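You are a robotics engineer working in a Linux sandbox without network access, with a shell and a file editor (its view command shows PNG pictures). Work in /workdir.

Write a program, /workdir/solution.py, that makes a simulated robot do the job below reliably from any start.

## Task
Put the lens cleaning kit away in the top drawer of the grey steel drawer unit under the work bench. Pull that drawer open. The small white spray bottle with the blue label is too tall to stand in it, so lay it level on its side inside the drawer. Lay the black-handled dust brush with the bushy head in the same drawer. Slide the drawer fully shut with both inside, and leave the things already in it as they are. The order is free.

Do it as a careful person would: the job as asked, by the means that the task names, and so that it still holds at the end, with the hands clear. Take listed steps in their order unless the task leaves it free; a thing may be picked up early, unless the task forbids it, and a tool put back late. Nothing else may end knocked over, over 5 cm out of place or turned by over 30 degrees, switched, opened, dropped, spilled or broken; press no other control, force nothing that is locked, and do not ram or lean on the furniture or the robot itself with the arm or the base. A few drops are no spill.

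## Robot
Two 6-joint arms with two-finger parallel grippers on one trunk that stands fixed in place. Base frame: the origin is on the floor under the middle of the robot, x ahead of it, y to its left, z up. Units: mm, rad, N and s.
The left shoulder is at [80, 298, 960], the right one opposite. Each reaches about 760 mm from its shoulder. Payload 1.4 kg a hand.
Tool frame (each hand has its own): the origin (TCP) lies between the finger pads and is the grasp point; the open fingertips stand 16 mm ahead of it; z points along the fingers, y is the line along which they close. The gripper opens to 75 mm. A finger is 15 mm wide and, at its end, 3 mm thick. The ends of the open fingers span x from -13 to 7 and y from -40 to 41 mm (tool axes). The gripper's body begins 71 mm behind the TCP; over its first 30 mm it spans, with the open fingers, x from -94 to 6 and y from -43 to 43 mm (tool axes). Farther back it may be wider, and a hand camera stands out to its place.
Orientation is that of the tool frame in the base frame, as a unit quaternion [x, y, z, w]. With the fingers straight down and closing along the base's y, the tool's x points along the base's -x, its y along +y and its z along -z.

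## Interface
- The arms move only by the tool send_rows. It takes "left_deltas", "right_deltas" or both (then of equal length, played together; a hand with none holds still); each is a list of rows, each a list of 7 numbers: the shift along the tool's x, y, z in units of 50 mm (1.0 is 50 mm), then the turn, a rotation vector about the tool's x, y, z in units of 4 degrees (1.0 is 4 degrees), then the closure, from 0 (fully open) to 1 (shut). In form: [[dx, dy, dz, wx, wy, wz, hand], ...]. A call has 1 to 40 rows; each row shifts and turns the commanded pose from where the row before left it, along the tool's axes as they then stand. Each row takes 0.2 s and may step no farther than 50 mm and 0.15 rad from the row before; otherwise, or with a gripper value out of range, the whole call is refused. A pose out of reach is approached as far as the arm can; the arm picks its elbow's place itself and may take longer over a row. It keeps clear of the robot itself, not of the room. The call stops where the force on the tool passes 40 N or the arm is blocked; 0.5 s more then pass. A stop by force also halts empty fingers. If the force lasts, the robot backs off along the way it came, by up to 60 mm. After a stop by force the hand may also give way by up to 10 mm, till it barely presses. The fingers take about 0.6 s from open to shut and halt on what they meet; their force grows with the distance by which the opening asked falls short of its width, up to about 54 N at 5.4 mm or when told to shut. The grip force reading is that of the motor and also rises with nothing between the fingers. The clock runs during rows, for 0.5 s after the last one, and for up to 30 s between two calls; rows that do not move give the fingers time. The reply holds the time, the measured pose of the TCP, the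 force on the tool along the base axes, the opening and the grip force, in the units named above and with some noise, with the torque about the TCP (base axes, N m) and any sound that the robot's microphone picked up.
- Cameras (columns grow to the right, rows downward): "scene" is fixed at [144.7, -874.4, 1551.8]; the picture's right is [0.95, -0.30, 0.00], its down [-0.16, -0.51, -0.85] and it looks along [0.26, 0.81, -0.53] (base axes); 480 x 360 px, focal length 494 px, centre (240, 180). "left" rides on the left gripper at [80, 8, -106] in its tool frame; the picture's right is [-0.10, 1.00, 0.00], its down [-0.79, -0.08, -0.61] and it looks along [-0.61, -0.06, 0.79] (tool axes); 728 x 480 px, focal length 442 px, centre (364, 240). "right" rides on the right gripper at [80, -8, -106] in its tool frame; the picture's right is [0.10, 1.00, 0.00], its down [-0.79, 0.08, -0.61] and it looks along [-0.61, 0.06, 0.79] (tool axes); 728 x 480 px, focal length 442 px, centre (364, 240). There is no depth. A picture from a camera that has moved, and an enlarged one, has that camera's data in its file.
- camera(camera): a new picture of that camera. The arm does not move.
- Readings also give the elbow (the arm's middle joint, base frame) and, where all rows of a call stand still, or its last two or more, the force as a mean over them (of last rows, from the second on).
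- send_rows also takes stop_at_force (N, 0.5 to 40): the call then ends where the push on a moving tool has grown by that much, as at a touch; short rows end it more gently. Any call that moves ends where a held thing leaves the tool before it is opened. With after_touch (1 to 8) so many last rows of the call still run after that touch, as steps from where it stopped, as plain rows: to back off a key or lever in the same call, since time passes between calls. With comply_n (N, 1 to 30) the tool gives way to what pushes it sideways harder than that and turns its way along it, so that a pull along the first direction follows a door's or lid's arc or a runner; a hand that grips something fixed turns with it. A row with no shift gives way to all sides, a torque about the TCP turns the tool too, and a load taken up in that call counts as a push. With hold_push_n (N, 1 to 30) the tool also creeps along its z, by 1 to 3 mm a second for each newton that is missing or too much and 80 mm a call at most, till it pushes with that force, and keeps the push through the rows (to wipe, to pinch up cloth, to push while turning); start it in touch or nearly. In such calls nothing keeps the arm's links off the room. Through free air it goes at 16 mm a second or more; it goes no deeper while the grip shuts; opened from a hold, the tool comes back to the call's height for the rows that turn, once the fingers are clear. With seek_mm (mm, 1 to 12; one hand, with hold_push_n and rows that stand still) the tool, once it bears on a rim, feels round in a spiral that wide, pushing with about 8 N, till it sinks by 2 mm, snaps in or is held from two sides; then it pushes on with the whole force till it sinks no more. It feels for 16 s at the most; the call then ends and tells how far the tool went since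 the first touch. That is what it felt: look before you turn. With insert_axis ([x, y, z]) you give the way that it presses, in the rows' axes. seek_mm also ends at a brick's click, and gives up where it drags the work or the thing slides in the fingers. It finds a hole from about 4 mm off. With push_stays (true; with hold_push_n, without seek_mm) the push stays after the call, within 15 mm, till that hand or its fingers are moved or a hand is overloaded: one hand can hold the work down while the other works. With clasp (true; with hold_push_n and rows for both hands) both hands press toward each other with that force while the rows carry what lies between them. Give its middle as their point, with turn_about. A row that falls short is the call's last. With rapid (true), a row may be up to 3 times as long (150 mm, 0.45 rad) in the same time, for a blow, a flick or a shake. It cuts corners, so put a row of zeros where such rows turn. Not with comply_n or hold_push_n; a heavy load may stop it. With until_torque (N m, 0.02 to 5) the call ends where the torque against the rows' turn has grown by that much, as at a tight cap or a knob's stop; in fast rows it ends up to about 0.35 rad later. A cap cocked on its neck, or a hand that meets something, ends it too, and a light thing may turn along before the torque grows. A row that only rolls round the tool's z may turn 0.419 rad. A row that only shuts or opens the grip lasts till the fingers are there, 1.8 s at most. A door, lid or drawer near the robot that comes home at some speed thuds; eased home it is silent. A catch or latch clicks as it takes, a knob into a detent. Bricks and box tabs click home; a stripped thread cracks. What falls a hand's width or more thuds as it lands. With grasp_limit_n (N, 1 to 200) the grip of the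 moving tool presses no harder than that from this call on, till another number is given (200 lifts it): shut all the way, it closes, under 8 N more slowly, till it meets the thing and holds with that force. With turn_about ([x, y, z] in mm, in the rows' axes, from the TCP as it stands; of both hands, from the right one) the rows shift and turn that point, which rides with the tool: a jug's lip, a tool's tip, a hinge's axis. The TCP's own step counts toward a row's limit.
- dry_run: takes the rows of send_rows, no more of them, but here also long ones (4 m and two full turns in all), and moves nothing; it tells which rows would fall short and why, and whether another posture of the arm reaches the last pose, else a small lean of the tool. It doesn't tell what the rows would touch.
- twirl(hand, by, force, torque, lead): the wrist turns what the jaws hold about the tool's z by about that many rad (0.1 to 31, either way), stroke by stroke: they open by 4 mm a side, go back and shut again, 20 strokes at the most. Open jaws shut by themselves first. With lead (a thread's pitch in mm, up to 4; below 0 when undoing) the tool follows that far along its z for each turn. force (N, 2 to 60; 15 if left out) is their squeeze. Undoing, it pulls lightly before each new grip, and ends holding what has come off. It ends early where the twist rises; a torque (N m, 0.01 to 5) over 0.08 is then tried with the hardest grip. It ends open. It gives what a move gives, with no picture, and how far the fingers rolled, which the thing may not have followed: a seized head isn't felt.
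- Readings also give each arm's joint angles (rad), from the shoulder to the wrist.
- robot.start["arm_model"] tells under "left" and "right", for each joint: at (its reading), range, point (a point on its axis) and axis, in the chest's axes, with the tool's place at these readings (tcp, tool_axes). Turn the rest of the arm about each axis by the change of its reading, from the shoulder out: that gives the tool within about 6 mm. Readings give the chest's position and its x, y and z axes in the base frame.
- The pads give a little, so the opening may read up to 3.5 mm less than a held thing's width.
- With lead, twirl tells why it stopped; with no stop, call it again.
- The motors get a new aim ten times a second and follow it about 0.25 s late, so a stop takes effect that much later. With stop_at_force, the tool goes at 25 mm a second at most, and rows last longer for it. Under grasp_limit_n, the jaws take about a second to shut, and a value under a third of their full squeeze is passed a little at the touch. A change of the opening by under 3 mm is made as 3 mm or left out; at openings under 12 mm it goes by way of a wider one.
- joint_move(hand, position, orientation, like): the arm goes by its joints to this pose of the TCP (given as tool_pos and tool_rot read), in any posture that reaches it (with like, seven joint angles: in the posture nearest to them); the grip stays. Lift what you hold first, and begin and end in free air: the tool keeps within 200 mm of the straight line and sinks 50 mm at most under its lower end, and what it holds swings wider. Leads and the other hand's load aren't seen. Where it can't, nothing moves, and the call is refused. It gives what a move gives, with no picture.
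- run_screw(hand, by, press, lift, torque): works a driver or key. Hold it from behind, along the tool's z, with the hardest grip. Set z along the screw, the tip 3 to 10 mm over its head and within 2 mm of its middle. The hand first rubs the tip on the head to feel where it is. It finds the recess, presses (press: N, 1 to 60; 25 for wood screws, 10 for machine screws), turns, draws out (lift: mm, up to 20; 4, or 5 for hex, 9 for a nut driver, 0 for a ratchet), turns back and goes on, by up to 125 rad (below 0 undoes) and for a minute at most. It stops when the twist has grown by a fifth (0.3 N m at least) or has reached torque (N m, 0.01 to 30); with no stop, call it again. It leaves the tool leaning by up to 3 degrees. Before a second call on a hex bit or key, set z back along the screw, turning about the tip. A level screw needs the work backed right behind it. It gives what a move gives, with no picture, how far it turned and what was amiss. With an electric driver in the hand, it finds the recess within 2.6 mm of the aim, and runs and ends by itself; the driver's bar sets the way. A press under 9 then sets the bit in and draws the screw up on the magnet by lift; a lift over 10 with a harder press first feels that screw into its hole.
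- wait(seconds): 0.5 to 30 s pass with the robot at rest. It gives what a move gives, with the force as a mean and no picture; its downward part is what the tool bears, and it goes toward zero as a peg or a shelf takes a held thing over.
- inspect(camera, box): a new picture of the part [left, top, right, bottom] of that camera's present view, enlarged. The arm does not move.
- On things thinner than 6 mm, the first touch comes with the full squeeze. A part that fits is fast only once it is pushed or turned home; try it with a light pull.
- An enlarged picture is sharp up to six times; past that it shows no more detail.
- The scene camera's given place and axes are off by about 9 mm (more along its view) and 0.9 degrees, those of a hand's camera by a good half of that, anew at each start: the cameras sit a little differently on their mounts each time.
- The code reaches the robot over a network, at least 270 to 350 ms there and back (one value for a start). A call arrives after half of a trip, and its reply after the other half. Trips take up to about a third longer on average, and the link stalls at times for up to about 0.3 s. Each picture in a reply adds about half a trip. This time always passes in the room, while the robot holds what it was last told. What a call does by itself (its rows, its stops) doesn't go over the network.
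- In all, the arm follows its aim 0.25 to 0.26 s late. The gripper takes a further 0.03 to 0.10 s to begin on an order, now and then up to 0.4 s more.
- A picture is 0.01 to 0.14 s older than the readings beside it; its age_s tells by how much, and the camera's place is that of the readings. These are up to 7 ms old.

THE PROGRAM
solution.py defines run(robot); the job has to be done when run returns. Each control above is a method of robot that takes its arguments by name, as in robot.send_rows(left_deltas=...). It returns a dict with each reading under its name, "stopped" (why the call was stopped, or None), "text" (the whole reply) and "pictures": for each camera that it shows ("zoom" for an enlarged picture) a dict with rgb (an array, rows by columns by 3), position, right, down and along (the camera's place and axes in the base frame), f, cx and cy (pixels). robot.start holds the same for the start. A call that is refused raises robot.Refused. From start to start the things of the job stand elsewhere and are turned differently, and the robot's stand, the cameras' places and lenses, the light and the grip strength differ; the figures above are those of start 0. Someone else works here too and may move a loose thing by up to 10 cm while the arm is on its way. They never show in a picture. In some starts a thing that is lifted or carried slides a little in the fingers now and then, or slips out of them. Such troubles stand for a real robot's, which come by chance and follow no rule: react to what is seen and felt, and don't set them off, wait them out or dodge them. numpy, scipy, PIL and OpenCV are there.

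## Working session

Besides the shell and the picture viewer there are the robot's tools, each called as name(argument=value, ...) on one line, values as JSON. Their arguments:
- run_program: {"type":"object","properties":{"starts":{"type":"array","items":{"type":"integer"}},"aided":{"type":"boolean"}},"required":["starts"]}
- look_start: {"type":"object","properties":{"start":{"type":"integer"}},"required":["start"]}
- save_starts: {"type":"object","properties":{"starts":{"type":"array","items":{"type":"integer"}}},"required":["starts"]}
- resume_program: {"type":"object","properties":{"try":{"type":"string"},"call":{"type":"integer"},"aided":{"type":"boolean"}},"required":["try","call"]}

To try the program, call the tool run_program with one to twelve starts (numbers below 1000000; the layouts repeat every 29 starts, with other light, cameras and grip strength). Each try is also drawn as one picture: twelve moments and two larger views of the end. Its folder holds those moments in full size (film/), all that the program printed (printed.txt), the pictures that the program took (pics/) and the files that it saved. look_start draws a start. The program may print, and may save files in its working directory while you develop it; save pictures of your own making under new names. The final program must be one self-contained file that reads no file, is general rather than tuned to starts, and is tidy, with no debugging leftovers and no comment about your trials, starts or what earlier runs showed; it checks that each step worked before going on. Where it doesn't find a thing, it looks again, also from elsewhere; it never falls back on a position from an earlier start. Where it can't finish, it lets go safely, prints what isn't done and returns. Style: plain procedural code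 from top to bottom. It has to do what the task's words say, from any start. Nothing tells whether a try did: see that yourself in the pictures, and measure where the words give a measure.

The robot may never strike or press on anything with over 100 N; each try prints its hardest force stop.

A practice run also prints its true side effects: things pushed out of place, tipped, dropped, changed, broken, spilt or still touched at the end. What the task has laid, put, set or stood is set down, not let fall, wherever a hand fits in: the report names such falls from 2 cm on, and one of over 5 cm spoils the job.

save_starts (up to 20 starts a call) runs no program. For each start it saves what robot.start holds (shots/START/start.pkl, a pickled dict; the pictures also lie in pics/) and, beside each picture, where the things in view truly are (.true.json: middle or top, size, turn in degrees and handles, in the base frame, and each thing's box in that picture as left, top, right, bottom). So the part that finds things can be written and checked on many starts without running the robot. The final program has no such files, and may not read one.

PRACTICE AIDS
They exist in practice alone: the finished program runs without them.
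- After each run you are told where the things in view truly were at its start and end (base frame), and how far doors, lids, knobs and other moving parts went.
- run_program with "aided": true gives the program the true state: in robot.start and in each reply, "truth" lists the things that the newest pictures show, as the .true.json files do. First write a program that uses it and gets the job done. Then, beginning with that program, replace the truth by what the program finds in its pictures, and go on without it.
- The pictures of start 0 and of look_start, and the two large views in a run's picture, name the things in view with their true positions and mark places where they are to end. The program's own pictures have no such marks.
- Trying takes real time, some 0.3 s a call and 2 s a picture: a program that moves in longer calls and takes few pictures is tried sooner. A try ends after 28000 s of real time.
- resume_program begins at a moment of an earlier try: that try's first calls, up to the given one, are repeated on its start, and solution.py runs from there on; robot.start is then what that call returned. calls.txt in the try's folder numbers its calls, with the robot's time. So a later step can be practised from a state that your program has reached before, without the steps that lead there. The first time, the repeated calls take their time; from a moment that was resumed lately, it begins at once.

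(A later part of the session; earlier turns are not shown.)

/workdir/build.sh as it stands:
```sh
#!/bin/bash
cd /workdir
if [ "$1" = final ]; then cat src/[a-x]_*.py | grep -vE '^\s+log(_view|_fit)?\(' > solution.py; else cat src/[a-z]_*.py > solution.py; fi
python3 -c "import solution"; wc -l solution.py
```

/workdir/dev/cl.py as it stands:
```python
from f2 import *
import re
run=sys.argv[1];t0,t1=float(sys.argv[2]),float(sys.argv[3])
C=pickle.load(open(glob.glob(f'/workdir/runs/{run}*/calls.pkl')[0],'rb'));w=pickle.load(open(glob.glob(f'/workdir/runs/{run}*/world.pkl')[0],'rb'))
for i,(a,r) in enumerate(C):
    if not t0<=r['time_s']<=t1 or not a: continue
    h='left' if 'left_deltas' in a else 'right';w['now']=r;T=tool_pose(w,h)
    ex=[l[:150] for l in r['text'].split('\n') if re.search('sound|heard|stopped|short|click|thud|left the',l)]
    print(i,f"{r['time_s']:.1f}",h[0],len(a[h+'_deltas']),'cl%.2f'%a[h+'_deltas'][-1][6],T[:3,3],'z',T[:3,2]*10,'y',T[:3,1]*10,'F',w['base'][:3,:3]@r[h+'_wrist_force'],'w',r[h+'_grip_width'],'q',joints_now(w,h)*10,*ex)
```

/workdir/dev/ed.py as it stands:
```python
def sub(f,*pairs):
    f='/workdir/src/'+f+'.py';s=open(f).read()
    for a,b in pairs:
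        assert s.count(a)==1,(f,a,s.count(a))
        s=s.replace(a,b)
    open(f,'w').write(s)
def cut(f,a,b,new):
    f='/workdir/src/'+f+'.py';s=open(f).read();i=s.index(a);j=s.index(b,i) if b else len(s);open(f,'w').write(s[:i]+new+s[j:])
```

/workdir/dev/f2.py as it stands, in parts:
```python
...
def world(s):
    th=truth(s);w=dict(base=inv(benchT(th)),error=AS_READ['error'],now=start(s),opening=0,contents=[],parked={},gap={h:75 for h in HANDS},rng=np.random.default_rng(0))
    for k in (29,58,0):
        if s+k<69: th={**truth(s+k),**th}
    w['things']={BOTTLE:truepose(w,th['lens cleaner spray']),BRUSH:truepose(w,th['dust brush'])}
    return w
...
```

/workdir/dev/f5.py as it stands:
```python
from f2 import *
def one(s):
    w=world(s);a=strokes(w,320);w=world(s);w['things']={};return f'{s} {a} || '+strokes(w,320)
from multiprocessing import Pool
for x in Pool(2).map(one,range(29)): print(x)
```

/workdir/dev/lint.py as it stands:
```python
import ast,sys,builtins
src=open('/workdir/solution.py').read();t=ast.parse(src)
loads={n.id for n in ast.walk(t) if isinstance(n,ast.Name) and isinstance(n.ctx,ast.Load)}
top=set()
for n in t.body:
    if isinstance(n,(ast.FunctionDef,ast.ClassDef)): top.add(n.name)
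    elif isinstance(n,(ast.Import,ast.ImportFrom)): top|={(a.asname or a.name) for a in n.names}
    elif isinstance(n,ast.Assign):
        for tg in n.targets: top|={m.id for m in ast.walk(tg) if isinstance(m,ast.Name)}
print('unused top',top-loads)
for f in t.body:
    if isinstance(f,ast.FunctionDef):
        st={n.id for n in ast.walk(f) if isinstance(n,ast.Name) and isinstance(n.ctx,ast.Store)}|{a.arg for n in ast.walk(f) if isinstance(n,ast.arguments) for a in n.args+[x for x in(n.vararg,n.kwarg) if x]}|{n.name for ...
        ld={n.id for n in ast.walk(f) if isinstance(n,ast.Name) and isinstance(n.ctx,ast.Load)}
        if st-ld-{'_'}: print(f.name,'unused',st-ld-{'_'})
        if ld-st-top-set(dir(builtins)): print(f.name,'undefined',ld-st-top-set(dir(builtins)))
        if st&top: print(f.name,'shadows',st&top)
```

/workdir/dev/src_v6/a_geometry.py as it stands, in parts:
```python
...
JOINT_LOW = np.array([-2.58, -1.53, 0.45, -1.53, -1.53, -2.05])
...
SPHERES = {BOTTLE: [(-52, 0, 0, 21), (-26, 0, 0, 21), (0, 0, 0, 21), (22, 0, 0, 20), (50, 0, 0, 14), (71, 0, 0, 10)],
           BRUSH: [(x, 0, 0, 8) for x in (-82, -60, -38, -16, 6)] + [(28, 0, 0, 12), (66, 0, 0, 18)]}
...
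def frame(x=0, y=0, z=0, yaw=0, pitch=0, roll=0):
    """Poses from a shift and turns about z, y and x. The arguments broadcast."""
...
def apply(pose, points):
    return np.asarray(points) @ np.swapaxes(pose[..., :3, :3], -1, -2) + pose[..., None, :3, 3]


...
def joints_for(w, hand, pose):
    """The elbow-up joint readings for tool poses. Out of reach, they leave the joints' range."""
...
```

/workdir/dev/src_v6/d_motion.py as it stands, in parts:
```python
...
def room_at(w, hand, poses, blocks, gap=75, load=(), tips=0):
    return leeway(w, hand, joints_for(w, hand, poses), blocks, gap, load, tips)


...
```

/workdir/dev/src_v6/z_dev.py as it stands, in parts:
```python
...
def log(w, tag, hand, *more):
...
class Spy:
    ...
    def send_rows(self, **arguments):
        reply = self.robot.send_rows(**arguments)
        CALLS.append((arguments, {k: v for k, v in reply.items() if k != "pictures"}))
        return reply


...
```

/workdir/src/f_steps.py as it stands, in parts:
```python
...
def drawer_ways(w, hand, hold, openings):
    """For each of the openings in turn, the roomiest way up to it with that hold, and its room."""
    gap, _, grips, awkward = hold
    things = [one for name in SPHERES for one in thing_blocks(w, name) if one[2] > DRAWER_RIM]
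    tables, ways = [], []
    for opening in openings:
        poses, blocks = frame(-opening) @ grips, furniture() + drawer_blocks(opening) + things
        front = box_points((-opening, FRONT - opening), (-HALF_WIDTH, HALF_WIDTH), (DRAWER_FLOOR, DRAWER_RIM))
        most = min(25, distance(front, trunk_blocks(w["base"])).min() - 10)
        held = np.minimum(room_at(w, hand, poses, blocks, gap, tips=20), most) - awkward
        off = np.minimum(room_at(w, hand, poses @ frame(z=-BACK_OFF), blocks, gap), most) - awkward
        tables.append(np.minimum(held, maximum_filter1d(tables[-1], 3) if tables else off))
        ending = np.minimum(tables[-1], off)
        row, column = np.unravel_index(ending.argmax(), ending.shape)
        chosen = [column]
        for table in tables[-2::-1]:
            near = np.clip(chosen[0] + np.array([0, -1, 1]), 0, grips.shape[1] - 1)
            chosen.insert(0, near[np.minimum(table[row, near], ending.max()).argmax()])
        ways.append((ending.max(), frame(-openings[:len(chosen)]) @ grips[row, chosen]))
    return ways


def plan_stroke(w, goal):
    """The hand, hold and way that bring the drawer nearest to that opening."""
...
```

```bash
cd /workdir && tac runs/031_start1030/log.txt | sed '/examined/q' | tac | cut -c1-150; sed -n '285,365p' runs/030_start1030/calls.txt | awk '{printf "%s %s %s; ",$1,$2,substr($4,1,1)}'
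```

```text
356s examined right dust brush [-3.6  1.7  0.8] F [ 0.6  5.1 -1.4] w 74.7
356s stroke left 10 [-315.    0.  595.] [ -2.   0. 595.] F [0.2 0.1 1.9] w 74.9
388s gripped left [ 0.3  1.7 -1.1] F [-1.   0.3  1.7] w 9.6
395s moved left [-33.1  -0.7   0.4] F [-9.3 -0.3  5.8] w 9.3
396s   creep left 2.1 -1.1 F [-6.9  0.7  6.7] w 9.3
397s   creep left 2.8 -0.8 F [-7.7 -1.1  5.7] w 9.3
398s   creep left 3.6 -0.6 F [-7.4 -0.2  6.9] w 9.3
399s   creep left 5.5 -1.5 F [-11.6  -1.3  10. ] w 9.3
400s   creep left 6.3 -1.3 F [-8.2 -0.5  6.3] w 9.3
401s   creep left 7.1 -1.1 F [-9.3 -0.2  6.7] w 9.3
402s   creep left 8.2 -1.2 F [-7.7 -0.5  5.9] w 9.3
403s   creep left 9.3 -1.3 F [-3.4  0.5  1.5] w 9.3
404s   creep left 10.4 -1.4 F [-2.5  0.3  0.2] w 9.3
405s   creep left 11.9 -1.9 F [-7.9 -0.4  6.7] w 9.3
406s   creep left 12.0 -1.0 F [-6.7 -0.3  5.8] w 9.3
408s   creep left 12.6 -0.6 F [-8.7  0.2  6.2] w 9.3
408s   creep left 13.7 -0.7 F [-7.8  0.1  6.2] w 9.3
410s   creep left 15.5 -1.5 F [-9.6 -0.6  6.7] w 9.3
411s   creep left 16.3 -1.3 F [-9.4 -1.4  7.3] w 9.3
412s   creep left 16.6 -0.6 F [-8.7  1.   6.8] w 9.3
413s   creep left 17.8 -0.8 F [-9.3 -0.3  7.1] w 9.3
414s   creep left 18.0 0.0 F [-8.2 -0.8  7.3] w 9.3
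415s   creep left 19.8 -0.8 F [-8.1 -0.5  6.7] w 9.3
416s   creep left 20.2 -0.2 F [-8.5 -1.3  6.9] w 9.3
417s   creep left 22.3 -1.3 F [-6.6 -0.7  5.7] w 9.3
418s   creep left 22.6 -0.6 F [-6.4 -1.   5. ] w 9.3
419s   creep left 23.6 -0.6 F [-6.  -1.3  5. ] w 9.3
420s   creep left 24.2 -0.2 F [-11.8  -2.1   9.8] w 9.3
421s   creep left 26.1 -1.1 F [-6.8 -1.2  5.4] w 9.3
422s   creep left 28.3 -2.3 F [-9.9 -1.6  7.1] w 9.3
423s   creep left 29.4 -2.4 F [-5.1 -0.   4.2] w 9.3
424s   creep left 30.3 -2.3 F [-4.1 -0.2  5.2] w 9.3
425s   creep left 31.3 -2.3 F [-2.8 -0.7  3. ] w 9.3
426s   creep left 33.4 -3.4 F [-3.3 -1.6  3.1] w 9.3
428s   creep left 35.5 -4.5 F [-3.5 -0.8  2.5] w 9.3
429s   creep left 35.5 -3.5 F [-1.2 -0.7  4.2] w 9.3
430s   creep left 37.0 -4.0 F [-6.9 -1.7  5.3] w 9.3
431s   creep left 37.9 -3.9 F [-11.5  -2.    8.7] w 9.3
432s   creep left 38.1 -3.1 F [-7.5 -1.9  5.1] w 9.3
433s   creep left 38.4 -2.4 F [-9.9 -0.3  7.2] w 9.3
434s   creep left 38.6 -1.6 F [-4.8 -0.3  4.4] w 9.3
435s   creep left 38.6 -0.6 F [-7.3  0.7  6. ] w 9.3
436s   creep left 38.7 0.3 F [-5.7  0.1  5.4] w 9.1
437s   creep left 38.8 1.2 F [-6.   0.8  4.2] w 9.1
438s   creep left 38.8 2.2 F [-5.3  1.   4.7] w 9.1
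439s eased left 0 F [-2.6 -0.9  2.8] w 9.1
      view 21 left top dr [215.6  -5.7 560. ] 0.4 lens c [235.6 -76.3 563. ] 90 dust b [148.5  27.1 557. ] 54
454s label left 1 59.932728 F [-2.4 -3.7  1. ] w 75.0
285 569.8 j; 286 578.7 s; 287 580.2 s; 288 581.2 j; 289 589.2 s; 290 590.3 s; 291 591.3 s; 292 592.3 s; 293 593.3 s; 294 594.4 s; 295 595.5 s; 296 597.1 s; 297 604.2 s; 298 605.2 s; 299 606.2 s; 300 607.3 s; 301 608.3 s; 302 609.5 s; 303 610.5 s; 304 611.6 s; 305 612.6 s; 306 613.6 s; 307 614.7 j; 308 616.4 s; 309 617.9 s; 310 619.3 s; 311 620.6 j; 312 628.1 s; 313 628.5 c; 314 630.0 j; 315 636.4 s; 316 637.5 j; 317 646.4 s; 318 649.0 s; 319 650.2 s; 320 651.2 s; 321 652.2 s; 322 653.2 s; 323 654.3 s; 324 655.3 s; 325 657.1 s; 326 658.2 s; 327 659.2 s; 328 660.2 s; 329 661.3 s; 330 662.3 s; 331 663.4 s; 332 664.4 s; 333 665.5 j; 334 667.2 s; 335 668.6 s; 336 670.0 s; 337 671.6 j; 338 675.7 s; 339 676.0 c; 340 677.5 j; 341 681.6 s; 342 682.8 s; 343 683.8 s; 344 684.9 s; 345 685.9 s; 346 687.0 s; 347 688.2 s; 348 689.9 s; 349 691.1 s; 350 692.1 s; 351 693.1 s; 352 694.1 s; 353 695.2 s; 354 696.2 s; 355 697.2 s; 356 698.2 s; 357 699.2 j; 358 700.9 s; 359 702.4 s; 360 703.8 s; 361 705.4 j; 362 709.2 s; 363 709.5 c; 364 711.0 j; 365 714.9 s; 
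```

```bash
cd /workdir && cat > src/y_short.py <<'E'


real_home, HOMES = ease_home, []


def ease_home(w, hand, home, press):
    HOMES.append(press)
    log(w, "HOME", hand, press)
    if len(HOMES) > 1:
        real_home(w, hand, home, press)


def put_away(w, name):
    pass


def map_floor(w):
    pass
E
./build.sh; mv src/y_short.py dev/
```

```text
1731 solution.py
```

run_program(starts=[1030,1033,1020,1035], aided=true)

```text
start 1030: the program ran to its end; ended at 281 s after 139 calls; force stops 0; side effects: none; picture: runs/032_start1030/film.png
truly, at the start (base frame, mm): top drawer middle [704.0, -275.0, 560.0], slid to 0.0 (shut 0.0, open 380.0); lens cleaner spray middle [749.0, -98.0, 801.0], turned 146.0 degrees; dust brush middle [533.0, -191.0, 756.0], turned -153.0 degrees; gear log book middle [640.0, -547.0, 746.0], turned -138.0 degrees
truly, at the end (base frame, mm): top drawer middle [704.0, -275.0, 560.0], slid to 0.0 (shut 0.0, open 380.0); lens cleaner spray middle [749.0, -98.0, 801.0], turned 146.0 degrees; drawers drawer4 top [720.0, -290.0, 544.0], turned -134.0 degrees; dust brush middle [533.0, -191.0, 756.0], turned -153.0 degrees
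truly, parts that move: top drawer slides from 0 (shut) to 380 (open) mm: 0 at the start, 0 to 315.2 on the way, 0 at the end; lens cleaner pump head slides from 0 (shut) to 5 (open) mm: -0 at the start, -0 to -0 on the way, -0 at the end; second drawer slides from 0 (shut) to 380 (open) mm: 0 at the start, 0 to 0 on the way, 0 at the end; third drawer slides from 0 (shut) to 380 (open) mm: 0 at the start, 0 to 0 on the way, 0 at the end; red card case lid turns from 0 (shut) to 125 (open) degrees: -0 at the start, -0 to -0 on the way, -0 at the end

start 1033: the program ran to its end; ended at 229 s after 121 calls; force stops 1, the hardest at 50 N; side effects: none; picture: runs/032_start1033/film.png
truly, at the start (base frame, mm): top drawer middle [719.0, -286.0, 560.0], slid to 0.0 (shut 0.0, open 380.0); lens cleaner spray middle [734.0, -113.0, 801.0], turned -56.0 degrees; dust brush middle [636.0, -240.0, 756.0], turned -140.0 degrees; gear log book middle [621.0, -547.0, 746.0], turned -145.0 degrees; pen middle [683.0, -446.0, 745.0], turned -57.0 degrees
truly, at the end (base frame, mm): top drawer middle [719.0, -286.0, 560.0], slid to 0.5 (shut 0.0, open 380.0); lens cleaner spray middle [734.0, -113.0, 801.0], turned -56.0 degrees; dust brush middle [636.0, -240.0, 756.0], turned -140.0 degrees
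truly, parts that move: top drawer slides from 0 (shut) to 380 (open) mm: 0 at the start, 0 to 315.5 on the way, 0.5 at the end; lens cleaner pump head slides from 0 (shut) to 5 (open) mm: -0 at the start, -0 to -0 on the way, -0 at the end; second drawer slides from 0 (shut) to 380 (open) mm: 0 at the start, 0 to 0 on the way, 0 at the end; third drawer slides from 0 (shut) to 380 (open) mm: 0 at the start, 0 to 0 on the way, 0 at the end; red card case lid turns from 0 (shut) to 125 (open) degrees: -0 at the start, -0 to -0 on the way, -0 at the end

start 1020: the program ran to its end; ended at 339 s after 150 calls; force stops 0; side effects: none; picture: runs/032_start1020/film.png
truly, at the start (base frame, mm): top drawer middle [767.0, 42.0, 560.0], slid to 0.0 (shut 0.0, open 380.0); lens cleaner spray middle [550.0, 83.0, 801.0], turned 58.0 degrees; dust brush middle [730.0, -103.0, 756.0], turned -81.0 degrees; lens cleaner pump head middle [550.0, 83.0, 875.0], slid to -0.0 (shut 0.0, open 5.0)
truly, at the end (base frame, mm): top drawer middle [767.0, 42.0, 560.0], slid to 0.0 (shut 0.0, open 380.0); lens cleaner spray middle [550.0, 83.0, 801.0], turned 58.0 degrees; dust brush middle [730.0, -103.0, 756.0], turned -81.0 degrees
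truly, parts that move: top drawer slides from 0 (shut) to 380 (open) mm: 0 at the start, 0 to 314.8 on the way, 0 at the end; lens cleaner pump head slides from 0 (shut) to 5 (open) mm: -0 at the start, -0 to -0 on the way, -0 at the end; second drawer slides from 0 (shut) to 380 (open) mm: 0 at the start, 0 to 0 on the way, 0 at the end; third drawer slides from 0 (shut) to 380 (open) mm: 0 at the start, 0 to 0 on the way, 0 at the end; red card case lid turns from 0 (shut) to 125 (open) degrees: -0 at the start, -0 to -0 on the way, -0 at the end

start 1035: the program ran to its end; ended at 273 s after 111 calls; force stops 0; side effects: none; picture: runs/032_start1035/film.png
truly, at the start (base frame, mm): top drawer middle [688.0, 202.0, 560.0], slid to 0.0 (shut 0.0, open 380.0); lens cleaner spray middle [614.0, 196.0, 801.0], turned 110.0 degrees; dust brush middle [621.0, 53.0, 756.0], turned -115.0 degrees; ultra-wide lens front cap middle [241.0, 620.0, 799.0], turned -63.0 degrees; ultra-wide lens focus ring middle [241.0, 620.0, 787.0], turned to 0.0 degrees (shut 0.0, open 120.0); ultra-wide lens middle [241.0, 620.0, 771.0], turned -63.0 degrees; ultra-wide lens aperture ring middle [241.0, 620.0, 760.0], turned to 0.0 degrees (shut 0.0, open 51.0); rear lens cap middle [241.0, 620.0, 747.0], turned -63.0 degrees; wide-angle lens middle [134.0, 707.0, 792.0], turned -18.0 degrees; right cupboard door middle [617.0, 515.0, 990.0], turned to 118.0 degrees (shut 0.0, open 128.0); rear lens cap middle [134.0, 707.0, 747.0], turned -18.0 degrees; cupboard wing latch middle [598.0, 377.0, 1172.0], turned to 90.0 degrees (shut 0.0, open 90.0)
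truly, at the end (base frame, mm): top drawer middle [688.0, 202.0, 560.0], slid to 0.1 (shut 0.0, open 380.0); lens cleaner spray middle [614.0, 196.0, 801.0], turned 110.0 degrees; dust brush middle [621.0, 53.0, 756.0], turned -115.0 degrees; cupboard wing latch middle [598.0, 377.0, 1172.0], turned to 90.0 degrees (shut 0.0, open 90.0); right cupboard door middle [617.0, 515.0, 990.0], turned to 118.0 degrees (shut 0.0, open 128.0)
truly, parts that move: top drawer slides from 0 (shut) to 380 (open) mm: 0 at the start, 0 to 313.3 on the way, 0.1 at the end; ultra-wide lens focus ring turns from 0 (shut) to 120 (open) degrees: 0 at the start, 0 to 0 on the way, 0 at the end; ultra-wide lens aperture ring turns from 0 (shut) to 51 (open) degrees: 0 at the start, 0 to 0 on the way, 0 at the end; right cupboard door turns from 0 (shut) to 128 (open) degrees: 118 at the start, 118 to 118 on the way, 118 at the end; cupboard wing latch turns from 0 (shut) to 90 (open) degrees: 90 at the start, 90 to 90 on the way, 90 at the end; lens cleaner pump head slides from 0 (shut) to 5 (open) mm: -0 at the start, -0 to -0 on the way, -0 at the end; second drawer slides from 0 (shut) to 380 (open) mm: 0 at the start, 0 to 0 on the way, 0 at the end; third drawer slides from 0 (shut) to 380 (open) mm: 0 at the start, 0 to 0 on the way, 0 at the end
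```

```bash
cd /workdir && for d in runs/032*; do echo == $d; sed -n '/HOME/,$p' $d/log.txt | awk '/creep/{s=$0; sub(/.*F \[ */,"",s); split(s,a," "); printf "%s/%s/%s ",$4,$5,a[1]; next} /HOME|eased|label|stopped/{print substr($0,1,60)}'; done
```

```text
== runs/032_start1020
234s HOME left 6 F [-5.4  3.1  4.8] w 9.4
235s eased left 38.4 F [ 1.9 -1.3 -3.1] w 9.4
254s label left 38 64.26931 F [ 2.1 -0.4 -3.1] w 75.0
274s HOME left 16 F [-6.6  4.2  5.6] w 9.9
2.0/-0.0/-4.9 3.9/0.1/-5.5 5.5/0.5/-5.5 9.1/-1.1/-3.5 9.2/0.8/-4.7 11.6/0.4/-5.9 14.5/-0.5/-3.6 20.8/-4.8/2.1 28.2/-10.2/1.6 28.7/-8.7/-1.5 29.0/-7.0/-2.4 29.5/-5.5/-3.6 30.0/-4.0/-4.6 31.2/-3.2/-4.8 31.4/-1.4/-6.5 31.6/0.4/-6.9 31.8/2.2/-8.9 32.4/3.6/-9.6 32.7/5.3/-11.7 32.8/7.2/-11.7 301s eased left 4.2 F [-0.5 -0.2  0.8] w 9.9
317s label left 0 36.3623 F [-1.3  0.7  5.2] w 75.0
327s label left 1 81.48316 F [ 2.6 -1.5 -1.9] w 75.0
== runs/032_start1030
152s HOME left 6 F [-7.8 -0.8  5.8] w 9.3
153s eased left 35.4 F [ 5.3  1.1 -5.1] w 9.3
162s label left 96 17.477606 F [ 1.8 -0.1 -4.9] w 75.0
169s label left 35 61.810177 F [-2.7  0.6 -1.1] w 75.0
199s HOME right 16 F [-4.7 -1.3  2.8] w 9.8
0.8/0.2/-4.2 1.1/0.9/-4.2 2.3/0.7/-4.2 3.4/0.6/-4.4 4.5/0.5/-4.6 5.1/0.9/-4. 6.0/1.0/-3.8 6.6/1.4/-4.3 7.3/1.7/-3.8 8.3/1.7/-4.3 9.1/1.9/-5. 10.8/1.2/-5.1 11.9/1.1/-4.5 12.5/1.5/-4.6 14.3/0.7/-4.9 14.3/1.7/-4.3 16.4/0.6/-2.4 21.3/-3.3/-1.1 30.3/-11.3/2.3 30.5/-10.5/0.9 30.6/-9.6/0.9 30.7/-8.7/0.8 31.3/-8.3/-0.2 31.5/-7.5/-0.7 32.0/-7.0/-1.1 32.1/-6.1/-1.2 33.0/-6.0/-1.9 33.6/-5.6/-2.4 33.6/-4.6/-2. 33.8/-3.8/-2.4 34.4/-3.4/-3.9 34.5/-2.5/-3.9 34.6/-1.6/-4. 34.7/-0.7/-4.3 34.8/0.2/-5.4 34.9/1.1/-5.6 35.1/1.9/-5. 35.0/3.0/-5.3 35.3/3.7/-7.3 35.4/4.6/-6.9 35.5/5.5/-6.2 243s eased right 2.2 F [-0.3  0.7 -1.3] w 9.8
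258s label right 32 15.837523 F [-0.9  2.4  1.6] w 74.9
261s label right 0 12.506756 F [-0.7 -4.4  4.1] w 74.9
267s label right 0 59.84941 F [-0.   2.1 -3.5] w 74.9
== runs/032_start1033
142s HOME left 6 F [-12.   -2.8  11.4] w 9.8
143s eased left 35.2 F [ 2.   0.7 -2.9] w 9.8
154s label left 31 38.868477 F [ 0.   0.4 -2. ] w 74.9
159s label left 25 48.618927 F [-1.  -1.7  4.3] w 74.9
173s HOME left 16 F [-7.1 -1.6  6.6] w 9.4
0.6/0.4/-7.6 2.3/-0.3/-7.8 2.9/0.1/-7.8 4.6/-0.6/-7.4 5.6/-0.6/-8. 6.8/-0.8/-8.9 7.5/-0.5/-8.6 9.1/-1.1/-12.1 10.2/-1.2/-8.8 11.3/-1.3/-7.9 12.0/-1.0/-7.9 13.2/-1.2/-7.7 14.2/-1.2/-5.4 15.3/-1.3/-10.2 17.6/-2.6/-5.7 18.2/-2.2/-5.6 19.3/-2.3/3.1 19.3/-1.3/-2.1 21.7/-2.7/-1.5 21.8/-1.8/-4.2 22.3/-1.3/-7.3 23.9/-1.9/-2. 24.7/-1.7/-1.2 25.5/-1.5/0.7 27.3/-2.3/-3.1 27.5/-1.5/1. 28.8/-1.8/-1. 29.8/-1.8/-3.8 30.2/-1.2/-9.1 30.5/-0.5/-2.7 32.1/-1.1/-7.6 206s eased left 0 F [-0.1 -1.4 -0.9] w 9.4
222s label left 1 75.82787 F [-7.1 -2.4 -2.6] w 75.0
== runs/032_start1035
161s HOME right 6 F [-8.3  2.  10. ] w 9.8
162s eased right 38.5 F [ 0.3 -0.8 -0.2] w 9.8
179s label right 38 28.640598 F [-8.9  8.9  6. ] w 74.9
192s label left 38 44.39482 F [ 0.6 -0.6  1.7] w 74.9
227s HOME right 16 F [-5.5  2.8  9.4] w 9.8
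2.2/-0.2/-5.3 5.0/-1.0/-7.9 7.1/-1.1/-4.4 8.2/-0.2/-7.8 11.7/-1.7/-3.9 13.4/-1.4/-2.9 16.0/-2.0/-1.4 18.2/-2.2/-1.3 20.5/-2.5/0.4 24.8/-4.8/3.6 25.6/-3.6/1.3 26.1/-2.1/-1.4 27.1/-1.1/-3.9 27.7/0.3/-10.8 27.9/2.1/-11.7 28.0/4.0/-17. 28.1/5.9/-19.4 250s eased right 4.7 F [ 0.1 -0.1  1.4] w 9.8
265s label right 0 50.71289 F [-3.1  4.7 -0.2] w 74.9
```

```bash
cd /workdir && cat > solution.py <<'E'
import numpy as np
from scipy.spatial.transform import Rotation as R
def run(robot):
    r = robot.start
    h = min(("left", "right"), key=lambda h: r[h + "_grip_width"])
    d = np.array([0.719, -0.695, 0]); p0 = np.array(r[h + "_tool_pos"])
    print(h, r[h + "_grip_width"], r[h + "_joint angles"], p0, r[h + "_wrist_force"], r[h + "_tool_rot"])
    for k in range(32):
        step = R.from_quat(r[h + "_tool_rot"]).inv().apply(d) / 50
        r = robot.send_rows(**{h + "_deltas": [list(step) + [0, 0, 0, 1]]})
        print("%.1f/%.1f" % ((r[h + "_tool_pos"] - p0) @ d, r[h + "_wrist_force"] @ d), r["stopped"] or "", end=" ")
        if r["stopped"]: break
    print(r["text"][:300])
E
```

```text
(no output)
```

resume_program(try="030_start1030", call=348)

```text
start 1030: the program ran to its end; ended at 724 s after 32 calls; force stops 0; side effects: drawers drawer4 is still touched; picture: runs/033_start1030/film.png
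truly, at the start (base frame, mm): top drawer middle [704.0, -275.0, 560.0], slid to 0.0 (shut 0.0, open 380.0); lens cleaner spray middle [749.0, -98.0, 801.0], turned 146.0 degrees; dust brush middle [533.0, -191.0, 756.0], turned -153.0 degrees; gear log book middle [640.0, -547.0, 746.0], turned -138.0 degrees
truly, at the end (base frame, mm): top drawer middle [704.0, -275.0, 560.0], slid to 0.2 (shut 0.0, open 380.0); lens cleaner spray middle [670.0, -304.0, 563.0], turned -158.0 degrees; dust brush middle [691.0, -218.0, 559.0], turned 110.0 degrees; second drawer middle [704.0, -274.0, 453.0], slid to 0.0 (shut 0.0, open 380.0); third drawer middle [698.0, -269.0, 327.0], slid to 0.0 (shut 0.0, open 380.0); camera battery middle [823.0, -265.0, 750.0], turned -114.0 degrees; small lens hood middle [729.0, -375.0, 757.0], turned -124.0 degrees; pen middle [689.0, -438.0, 745.0], turned -50.0 degrees; red card case middle [883.0, -329.0, 746.0], turned -124.0 degrees; red card case lid middle [883.0, -329.0, 754.0], turned to -0.0 degrees (shut 0.0, open 125.0); camera lens cap middle [832.0, -409.0, 772.0], turned -134.0 degrees
truly, parts that move: top drawer slides from 0 (shut) to 380 (open) mm: 0 at the start, 0 to 315.2 on the way, 0.2 at the end; lens cleaner pump head slides from 0 (shut) to 5 (open) mm: -0 at the start, -0 to -0 on the way, -0 at the end; second drawer slides from 0 (shut) to 380 (open) mm: 0 at the start, 0 to 0 on the way, 0 at the end; third drawer slides from 0 (shut) to 380 (open) mm: 0 at the start, 0 to 0 on the way, 0 at the end; red card case lid turns from 0 (shut) to 125 (open) degrees: -0 at the start, -0 to -0 on the way, -0 at the end; cupboard wing latch turns from 0 (shut) to 90 (open) degrees: 90 at the start, 90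 to 90 on the way, 90 at the end; right cupboard door turns from 0 (shut) to 128 (open) degrees: 118 at the start, 118 to 118 on the way, 118 at the end; camera power dial turns from 0 (shut) to 45 (open) degrees: 0 at the start, 0 to 0 on the way, 0 at the end
right 9.8 [0.702, 1.792, 0.0, 0.869, -0.157, 2.669, -0.654] [ 538.1 -105.5  590.5] [1.4, 2.5, 0.4] [-0.381, 0.733, -0.49, 0.278]
0.1/-1.6  0.1/-2.3  0.4/-2.1  0.4/-2.9  0.5/-4.2  0.6/-3.6  1.2/-4.2  1.3/-4.4  2.5/-3.8  3.0/-3.8  3.0/-4.7  4.4/-4.1  5.3/-3.9  6.3/-4.3  7.2/-3.3  8.3/-3.3  9.0/-3.7  9.7/-4.0  10.5/-4.6  15.1/-2.2  27.0/3.4  27.0/1.6  27.2/1.6  27.4/0.1  27.4/1.3  28.1/-0.2  28.6/0.7  28.9/-0.3  29.5/-1.6  29.7/-2.5  29.6/-1.5  29.9/-2.3  time_s: 723.5
left_tool_pos: [395.9, 643.2, 1181.0]
left_tool_rot: [-0.329, 0.776, 0.209, 0.497]
left_wrist_force: [1.1, 0.5, 0.9]
left_wrist_torque: [0.01, -0.02, 0.01]
left_grip_width: 75.0
left_gripper_force: 0.0
left_joint angles: [-0.796, 0.11, 0.0, 1.299, 0.597, 1.573, 0.003]
left_elbow: [94.0
```

```bash
cd /workdir && ./build.sh final && cd dev && export OMP_NUM_THREADS=1 && python3 -c "
import numpy as np;np.set_printoptions(precision=1,suppress=True,linewidth=200)
import sys;sys.argv=['x','032_start1033','200','207'];exec(open('cl.py').read())" | cut -c1-260; cat > dr3.py <<'E'
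from f2 import *
def job(s):
    w=world(s);w['things']={n:frame(-150,0,560) for n in SPHERES};w['opening']=315 if s!=14 else 278;out=f'{s}:'
    for _ in range(3):
        if w['opening']<5: break
        hand,hold,way=plan_stroke(w,0);w['opening']+=way[0][0,3]-way[-1][0,3];out+=f"{hand[0]}{w['opening']:.0f}>"
    return out+'%.2f/%.2f'%tuple(joints_for(w,hand,frame(np.array([0,8]))@way[-1])[:,2])
if __name__=='__main__':
    from multiprocessing import Pool
    print(*Pool(2).map(job,range(29)))
E
python3 dr3.py
```

```text
1610 solution.py
78 200.9 l 1 cl1.00 [  2.9   0.4 595.4] z [ 8.7 -0.1 -4.9] y [4.9 0.1 8.7] F [-3.8 -0.9  3.7] w 9.4 q [-6.7 19.3  5.2 -3.2 -2.4 17.2]
79 201.9 l 1 cl1.00 [  3.3   0.3 595.2] z [ 8.7 -0.1 -4.9] y [4.9 0.1 8.7] F [-9.1 -2.2  7.6] w 9.4 q [-6.7 19.4  5.1 -3.2 -2.4 17.2]
80 202.9 l 1 cl1.00 [  3.6   0.5 595.6] z [ 8.7 -0.1 -4.9] y [4.9 0.1 8.7] F [-2.7 -0.7  2.9] w 9.4 q [-6.7 19.4  5.1 -3.2 -2.4 17.2]
81 203.9 l 1 cl1.00 [  5.2   0.5 595. ] z [ 8.7 -0.1 -4.9] y [4.9 0.1 8.7] F [-7.6 -1.1  4.5] w 9.4 q [-6.7 19.6  4.6 -2.9 -2.4 17.2]
82 205.1 l 1 cl1.00 [  5.8   1.6 596. ] z [ 8.7 -0.  -4.9] y [4.9 0.1 8.7] F [-7.7 -1.3  3.3] w 9.4 q [-6.7 19.7  4.5 -2.9 -2.4 17.2] stopped in row 1 (left hand): the force on the tool passed its limit at 50 N (the readings are from after the stop); the comma
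0:l0>1.25/1.25 1:l158>r0>0.71/0.63 2:r0>0.99/0.92 3:l0>0.85/0.75 4:l158>l0>0.99/0.94 5:l158>l0>1.02/0.98 6:l158>l0>1.01/0.95 7:r0>1.07/1.01 8:r0>0.89/0.80 9:r0>1.21/1.16 10:r0>1.39/1.35 11:l158>l0>1.17/1.13 12:l0>1.15/1.09 13:l0>0.99/0.92 14:r0>1.20/1.15 15:l0>0.65/0.48 16:l0>1.91/1.91 17:l158>r0>1.18/1.14 18:l0>0.58/0.34 19:r0>0.71/0.58 20:r0>1.05/1.00 21:r0>0.95/0.87 22:l158>l0>1.41/1.45 23:l0>0.65/0.57 24:r0>1.35/1.31 25:l158>l0>0.94/0.88 26:l158>l0>1.24/1.20 27:l0>0.79/0.70 28:l0>1.01/0.95
```

```bash
cd /workdir/dev && export OMP_NUM_THREADS=1 && python3 - <<'E'
from ed import *
sub('f_steps',("""        held = np.minimum(room_at(w, hand, poses, blocks, gap, tips=20), most) - awkward
""","""        bent = 12 + 30 * (joints_for(w, hand, poses)[..., 2] - JOINT_LOW[2])
        held = np.minimum(room_at(w, hand, poses, blocks, gap, tips=20), np.minimum(bent, most)) - awkward
"""),
('''    """For each of the openings in turn, the roomiest way up to it with that hold, and its room."""
''','''    """For each of the openings in turn, the roomiest way up to it with that hold, and its room.

    A stretched arm has little give, so a bent elbow counts as more room.
    """
'''))
E
sed -i "s/return out+'%.2f\/%.2f'%tuple(joints_for(w,hand,frame(np.array(\[0,8\]))@way\[-1\])\[:,2\])/return out+'%.2f\/%.2f'%tuple(joints_for(w,hand,frame(np.array([0,8]))@way[-1])[:,2])+' y%.0f yaw%.0f;'%(way[-1][1,3],np.degrees(np.arcsin(way[-1][1,2])))/" dr3.py; python3 dr3.py; sed 's/from f2 /from f2old /' dr3.py > dr3o.py; python3 dr3o.py; python3 f5.py | tr '\n' ';'
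```

```text
0:l0>1.25/1.25 y-30 yaw-0; 1:l158>r0>0.95/0.91 y0 yaw10; 2:r0>0.99/0.92 y-30 yaw10; 3:l0>0.85/0.75 y0 yaw0; 4:r158>l0>0.99/0.94 y0 yaw-0; 5:l158>l0>1.02/0.98 y0 yaw-0; 6:l158>l0>1.01/0.95 y0 yaw10; 7:r0>1.07/1.01 y0 yaw20; 8:r0>0.89/0.80 y0 yaw20; 9:r0>1.21/1.16 y-30 yaw10; 10:r0>1.39/1.35 y0 yaw10; 11:l158>l0>1.17/1.13 y0 yaw-0; 12:l0>1.15/1.09 y0 yaw-20; 13:l0>0.99/0.92 y0 yaw-10; 14:r0>1.20/1.15 y-30 yaw20; 15:l0>0.80/0.70 y30 yaw0; 16:l0>1.91/1.91 y0 yaw-20; 17:r158>r0>1.18/1.14 y0 yaw0; 18:l0>0.73/0.60 y0 yaw-0; 19:r0>0.71/0.58 y-30 yaw-0; 20:r0>1.05/1.00 y0 yaw-0; 21:r0>0.95/0.87 y0 yaw-0; 22:l158>l0>1.41/1.45 y0 yaw-30; 23:l0>0.65/0.57 y-30 yaw20; 24:r0>1.35/1.31 y0 yaw10; 25:l158>l0>0.94/0.88 y0 yaw10; 26:l158>l0>1.24/1.20 y0 yaw-0; 27:l0>0.79/0.70 y-30 yaw20; 28:l0>1.01/0.95 y0 yaw0;
0:l0>1.25/1.25 y-30 yaw-0; 1:l158>r0>0.71/0.63 y0 yaw0; 2:r0>0.99/0.92 y-30 yaw10; 3:l0>0.85/0.75 y0 yaw0; 4:l158>l0>0.99/0.94 y0 yaw-0; 5:l158>l0>1.02/0.98 y0 yaw-0; 6:l158>l0>1.01/0.95 y0 yaw10; 7:r0>1.07/1.01 y0 yaw20; 8:r0>0.89/0.80 y0 yaw20; 9:r0>1.21/1.16 y-30 yaw10; 10:r0>1.39/1.35 y0 yaw10; 11:l158>l0>1.17/1.13 y0 yaw-0; 12:l0>1.15/1.09 y0 yaw-20; 13:l0>0.99/0.92 y0 yaw-10; 14:r0>1.20/1.15 y-30 yaw20; 15:l0>0.65/0.48 y0 yaw-10; 16:l0>1.91/1.91 y0 yaw-20; 17:l158>r0>1.18/1.14 y0 yaw0; 18:l0>0.58/0.34 y0 yaw10; 19:r0>0.71/0.58 y-30 yaw-0; 20:r0>1.05/1.00 y0 yaw-0; 21:r0>0.95/0.87 y0 yaw-0; 22:l158>l0>1.41/1.45 y0 yaw-30; 23:l0>0.65/0.57 y-30 yaw20; 24:r0>1.35/1.31 y0 yaw10; 25:l158>l0>0.94/0.88 y0 yaw10; 26:l158>l0>1.24/1.20 y0 yaw-0; 27:l0>0.79/0.70 y-30 yaw20; 28:l0>1.01/0.95 y0 yaw0;
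0 l10>320  || l10>320 ;1 r10>169 l22>320  || r10>169 l22>320 ;2 r10>320  || r10>320 ;3 l10>320  || l10>320 ;4 l10>169 r22>320  || l10>169 r22>320 ;5 l10>188 l22>320  || l10>188 l22>320 ;6 l10>207 l22>320  || l10>207 l22>320 ;7 r10>320  || r10>320 ;8 r10>320  || r10>320 ;9 r10>320  || r10>320 ;10 r10>320  || r10>320 ;11 l10>207 l22>320  || l10>207 l22>320 ;12 l10>320  || l10>320 ;13 l10>320  || l10>320 ;14 r10>282 l22>301  || r10>282 l22>301 ;15 l10>320  || l10>320 ;16 l10>320  || l10>320 ;17 r10>169 l22>320  || r10>169 l22>320 ;18 l10>320  || l10>320 ;19 r10>320  || r10>320 ;20 r10>320  || r10>320 ;21 r10>320  || r10>320 ;22 l10>207 l22>320  || l10>207 l22>320 ;23 l10>320  || l10>320 ;24 r10>320  || r10>320 ;25 l10>169 l22>320  || l10>169 l22>320 ;26 r10>151 l22>320  || r10>151 r22>320 ;27 l10>320  || l10>320 ;28 l10>320  || l10>320 ;
```

```bash
cd /workdir && ./build.sh final && python3 dev/lint.py; awk 'length>120' solution.py | wc -l; cp solution.py dev/final_v7.py; cp -r src dev/src_v7; diff dev/final_v6.py solution.py | grep -c '^[<>]'
```

```text
1614 solution.py
unused top {'run'}
0
25
```

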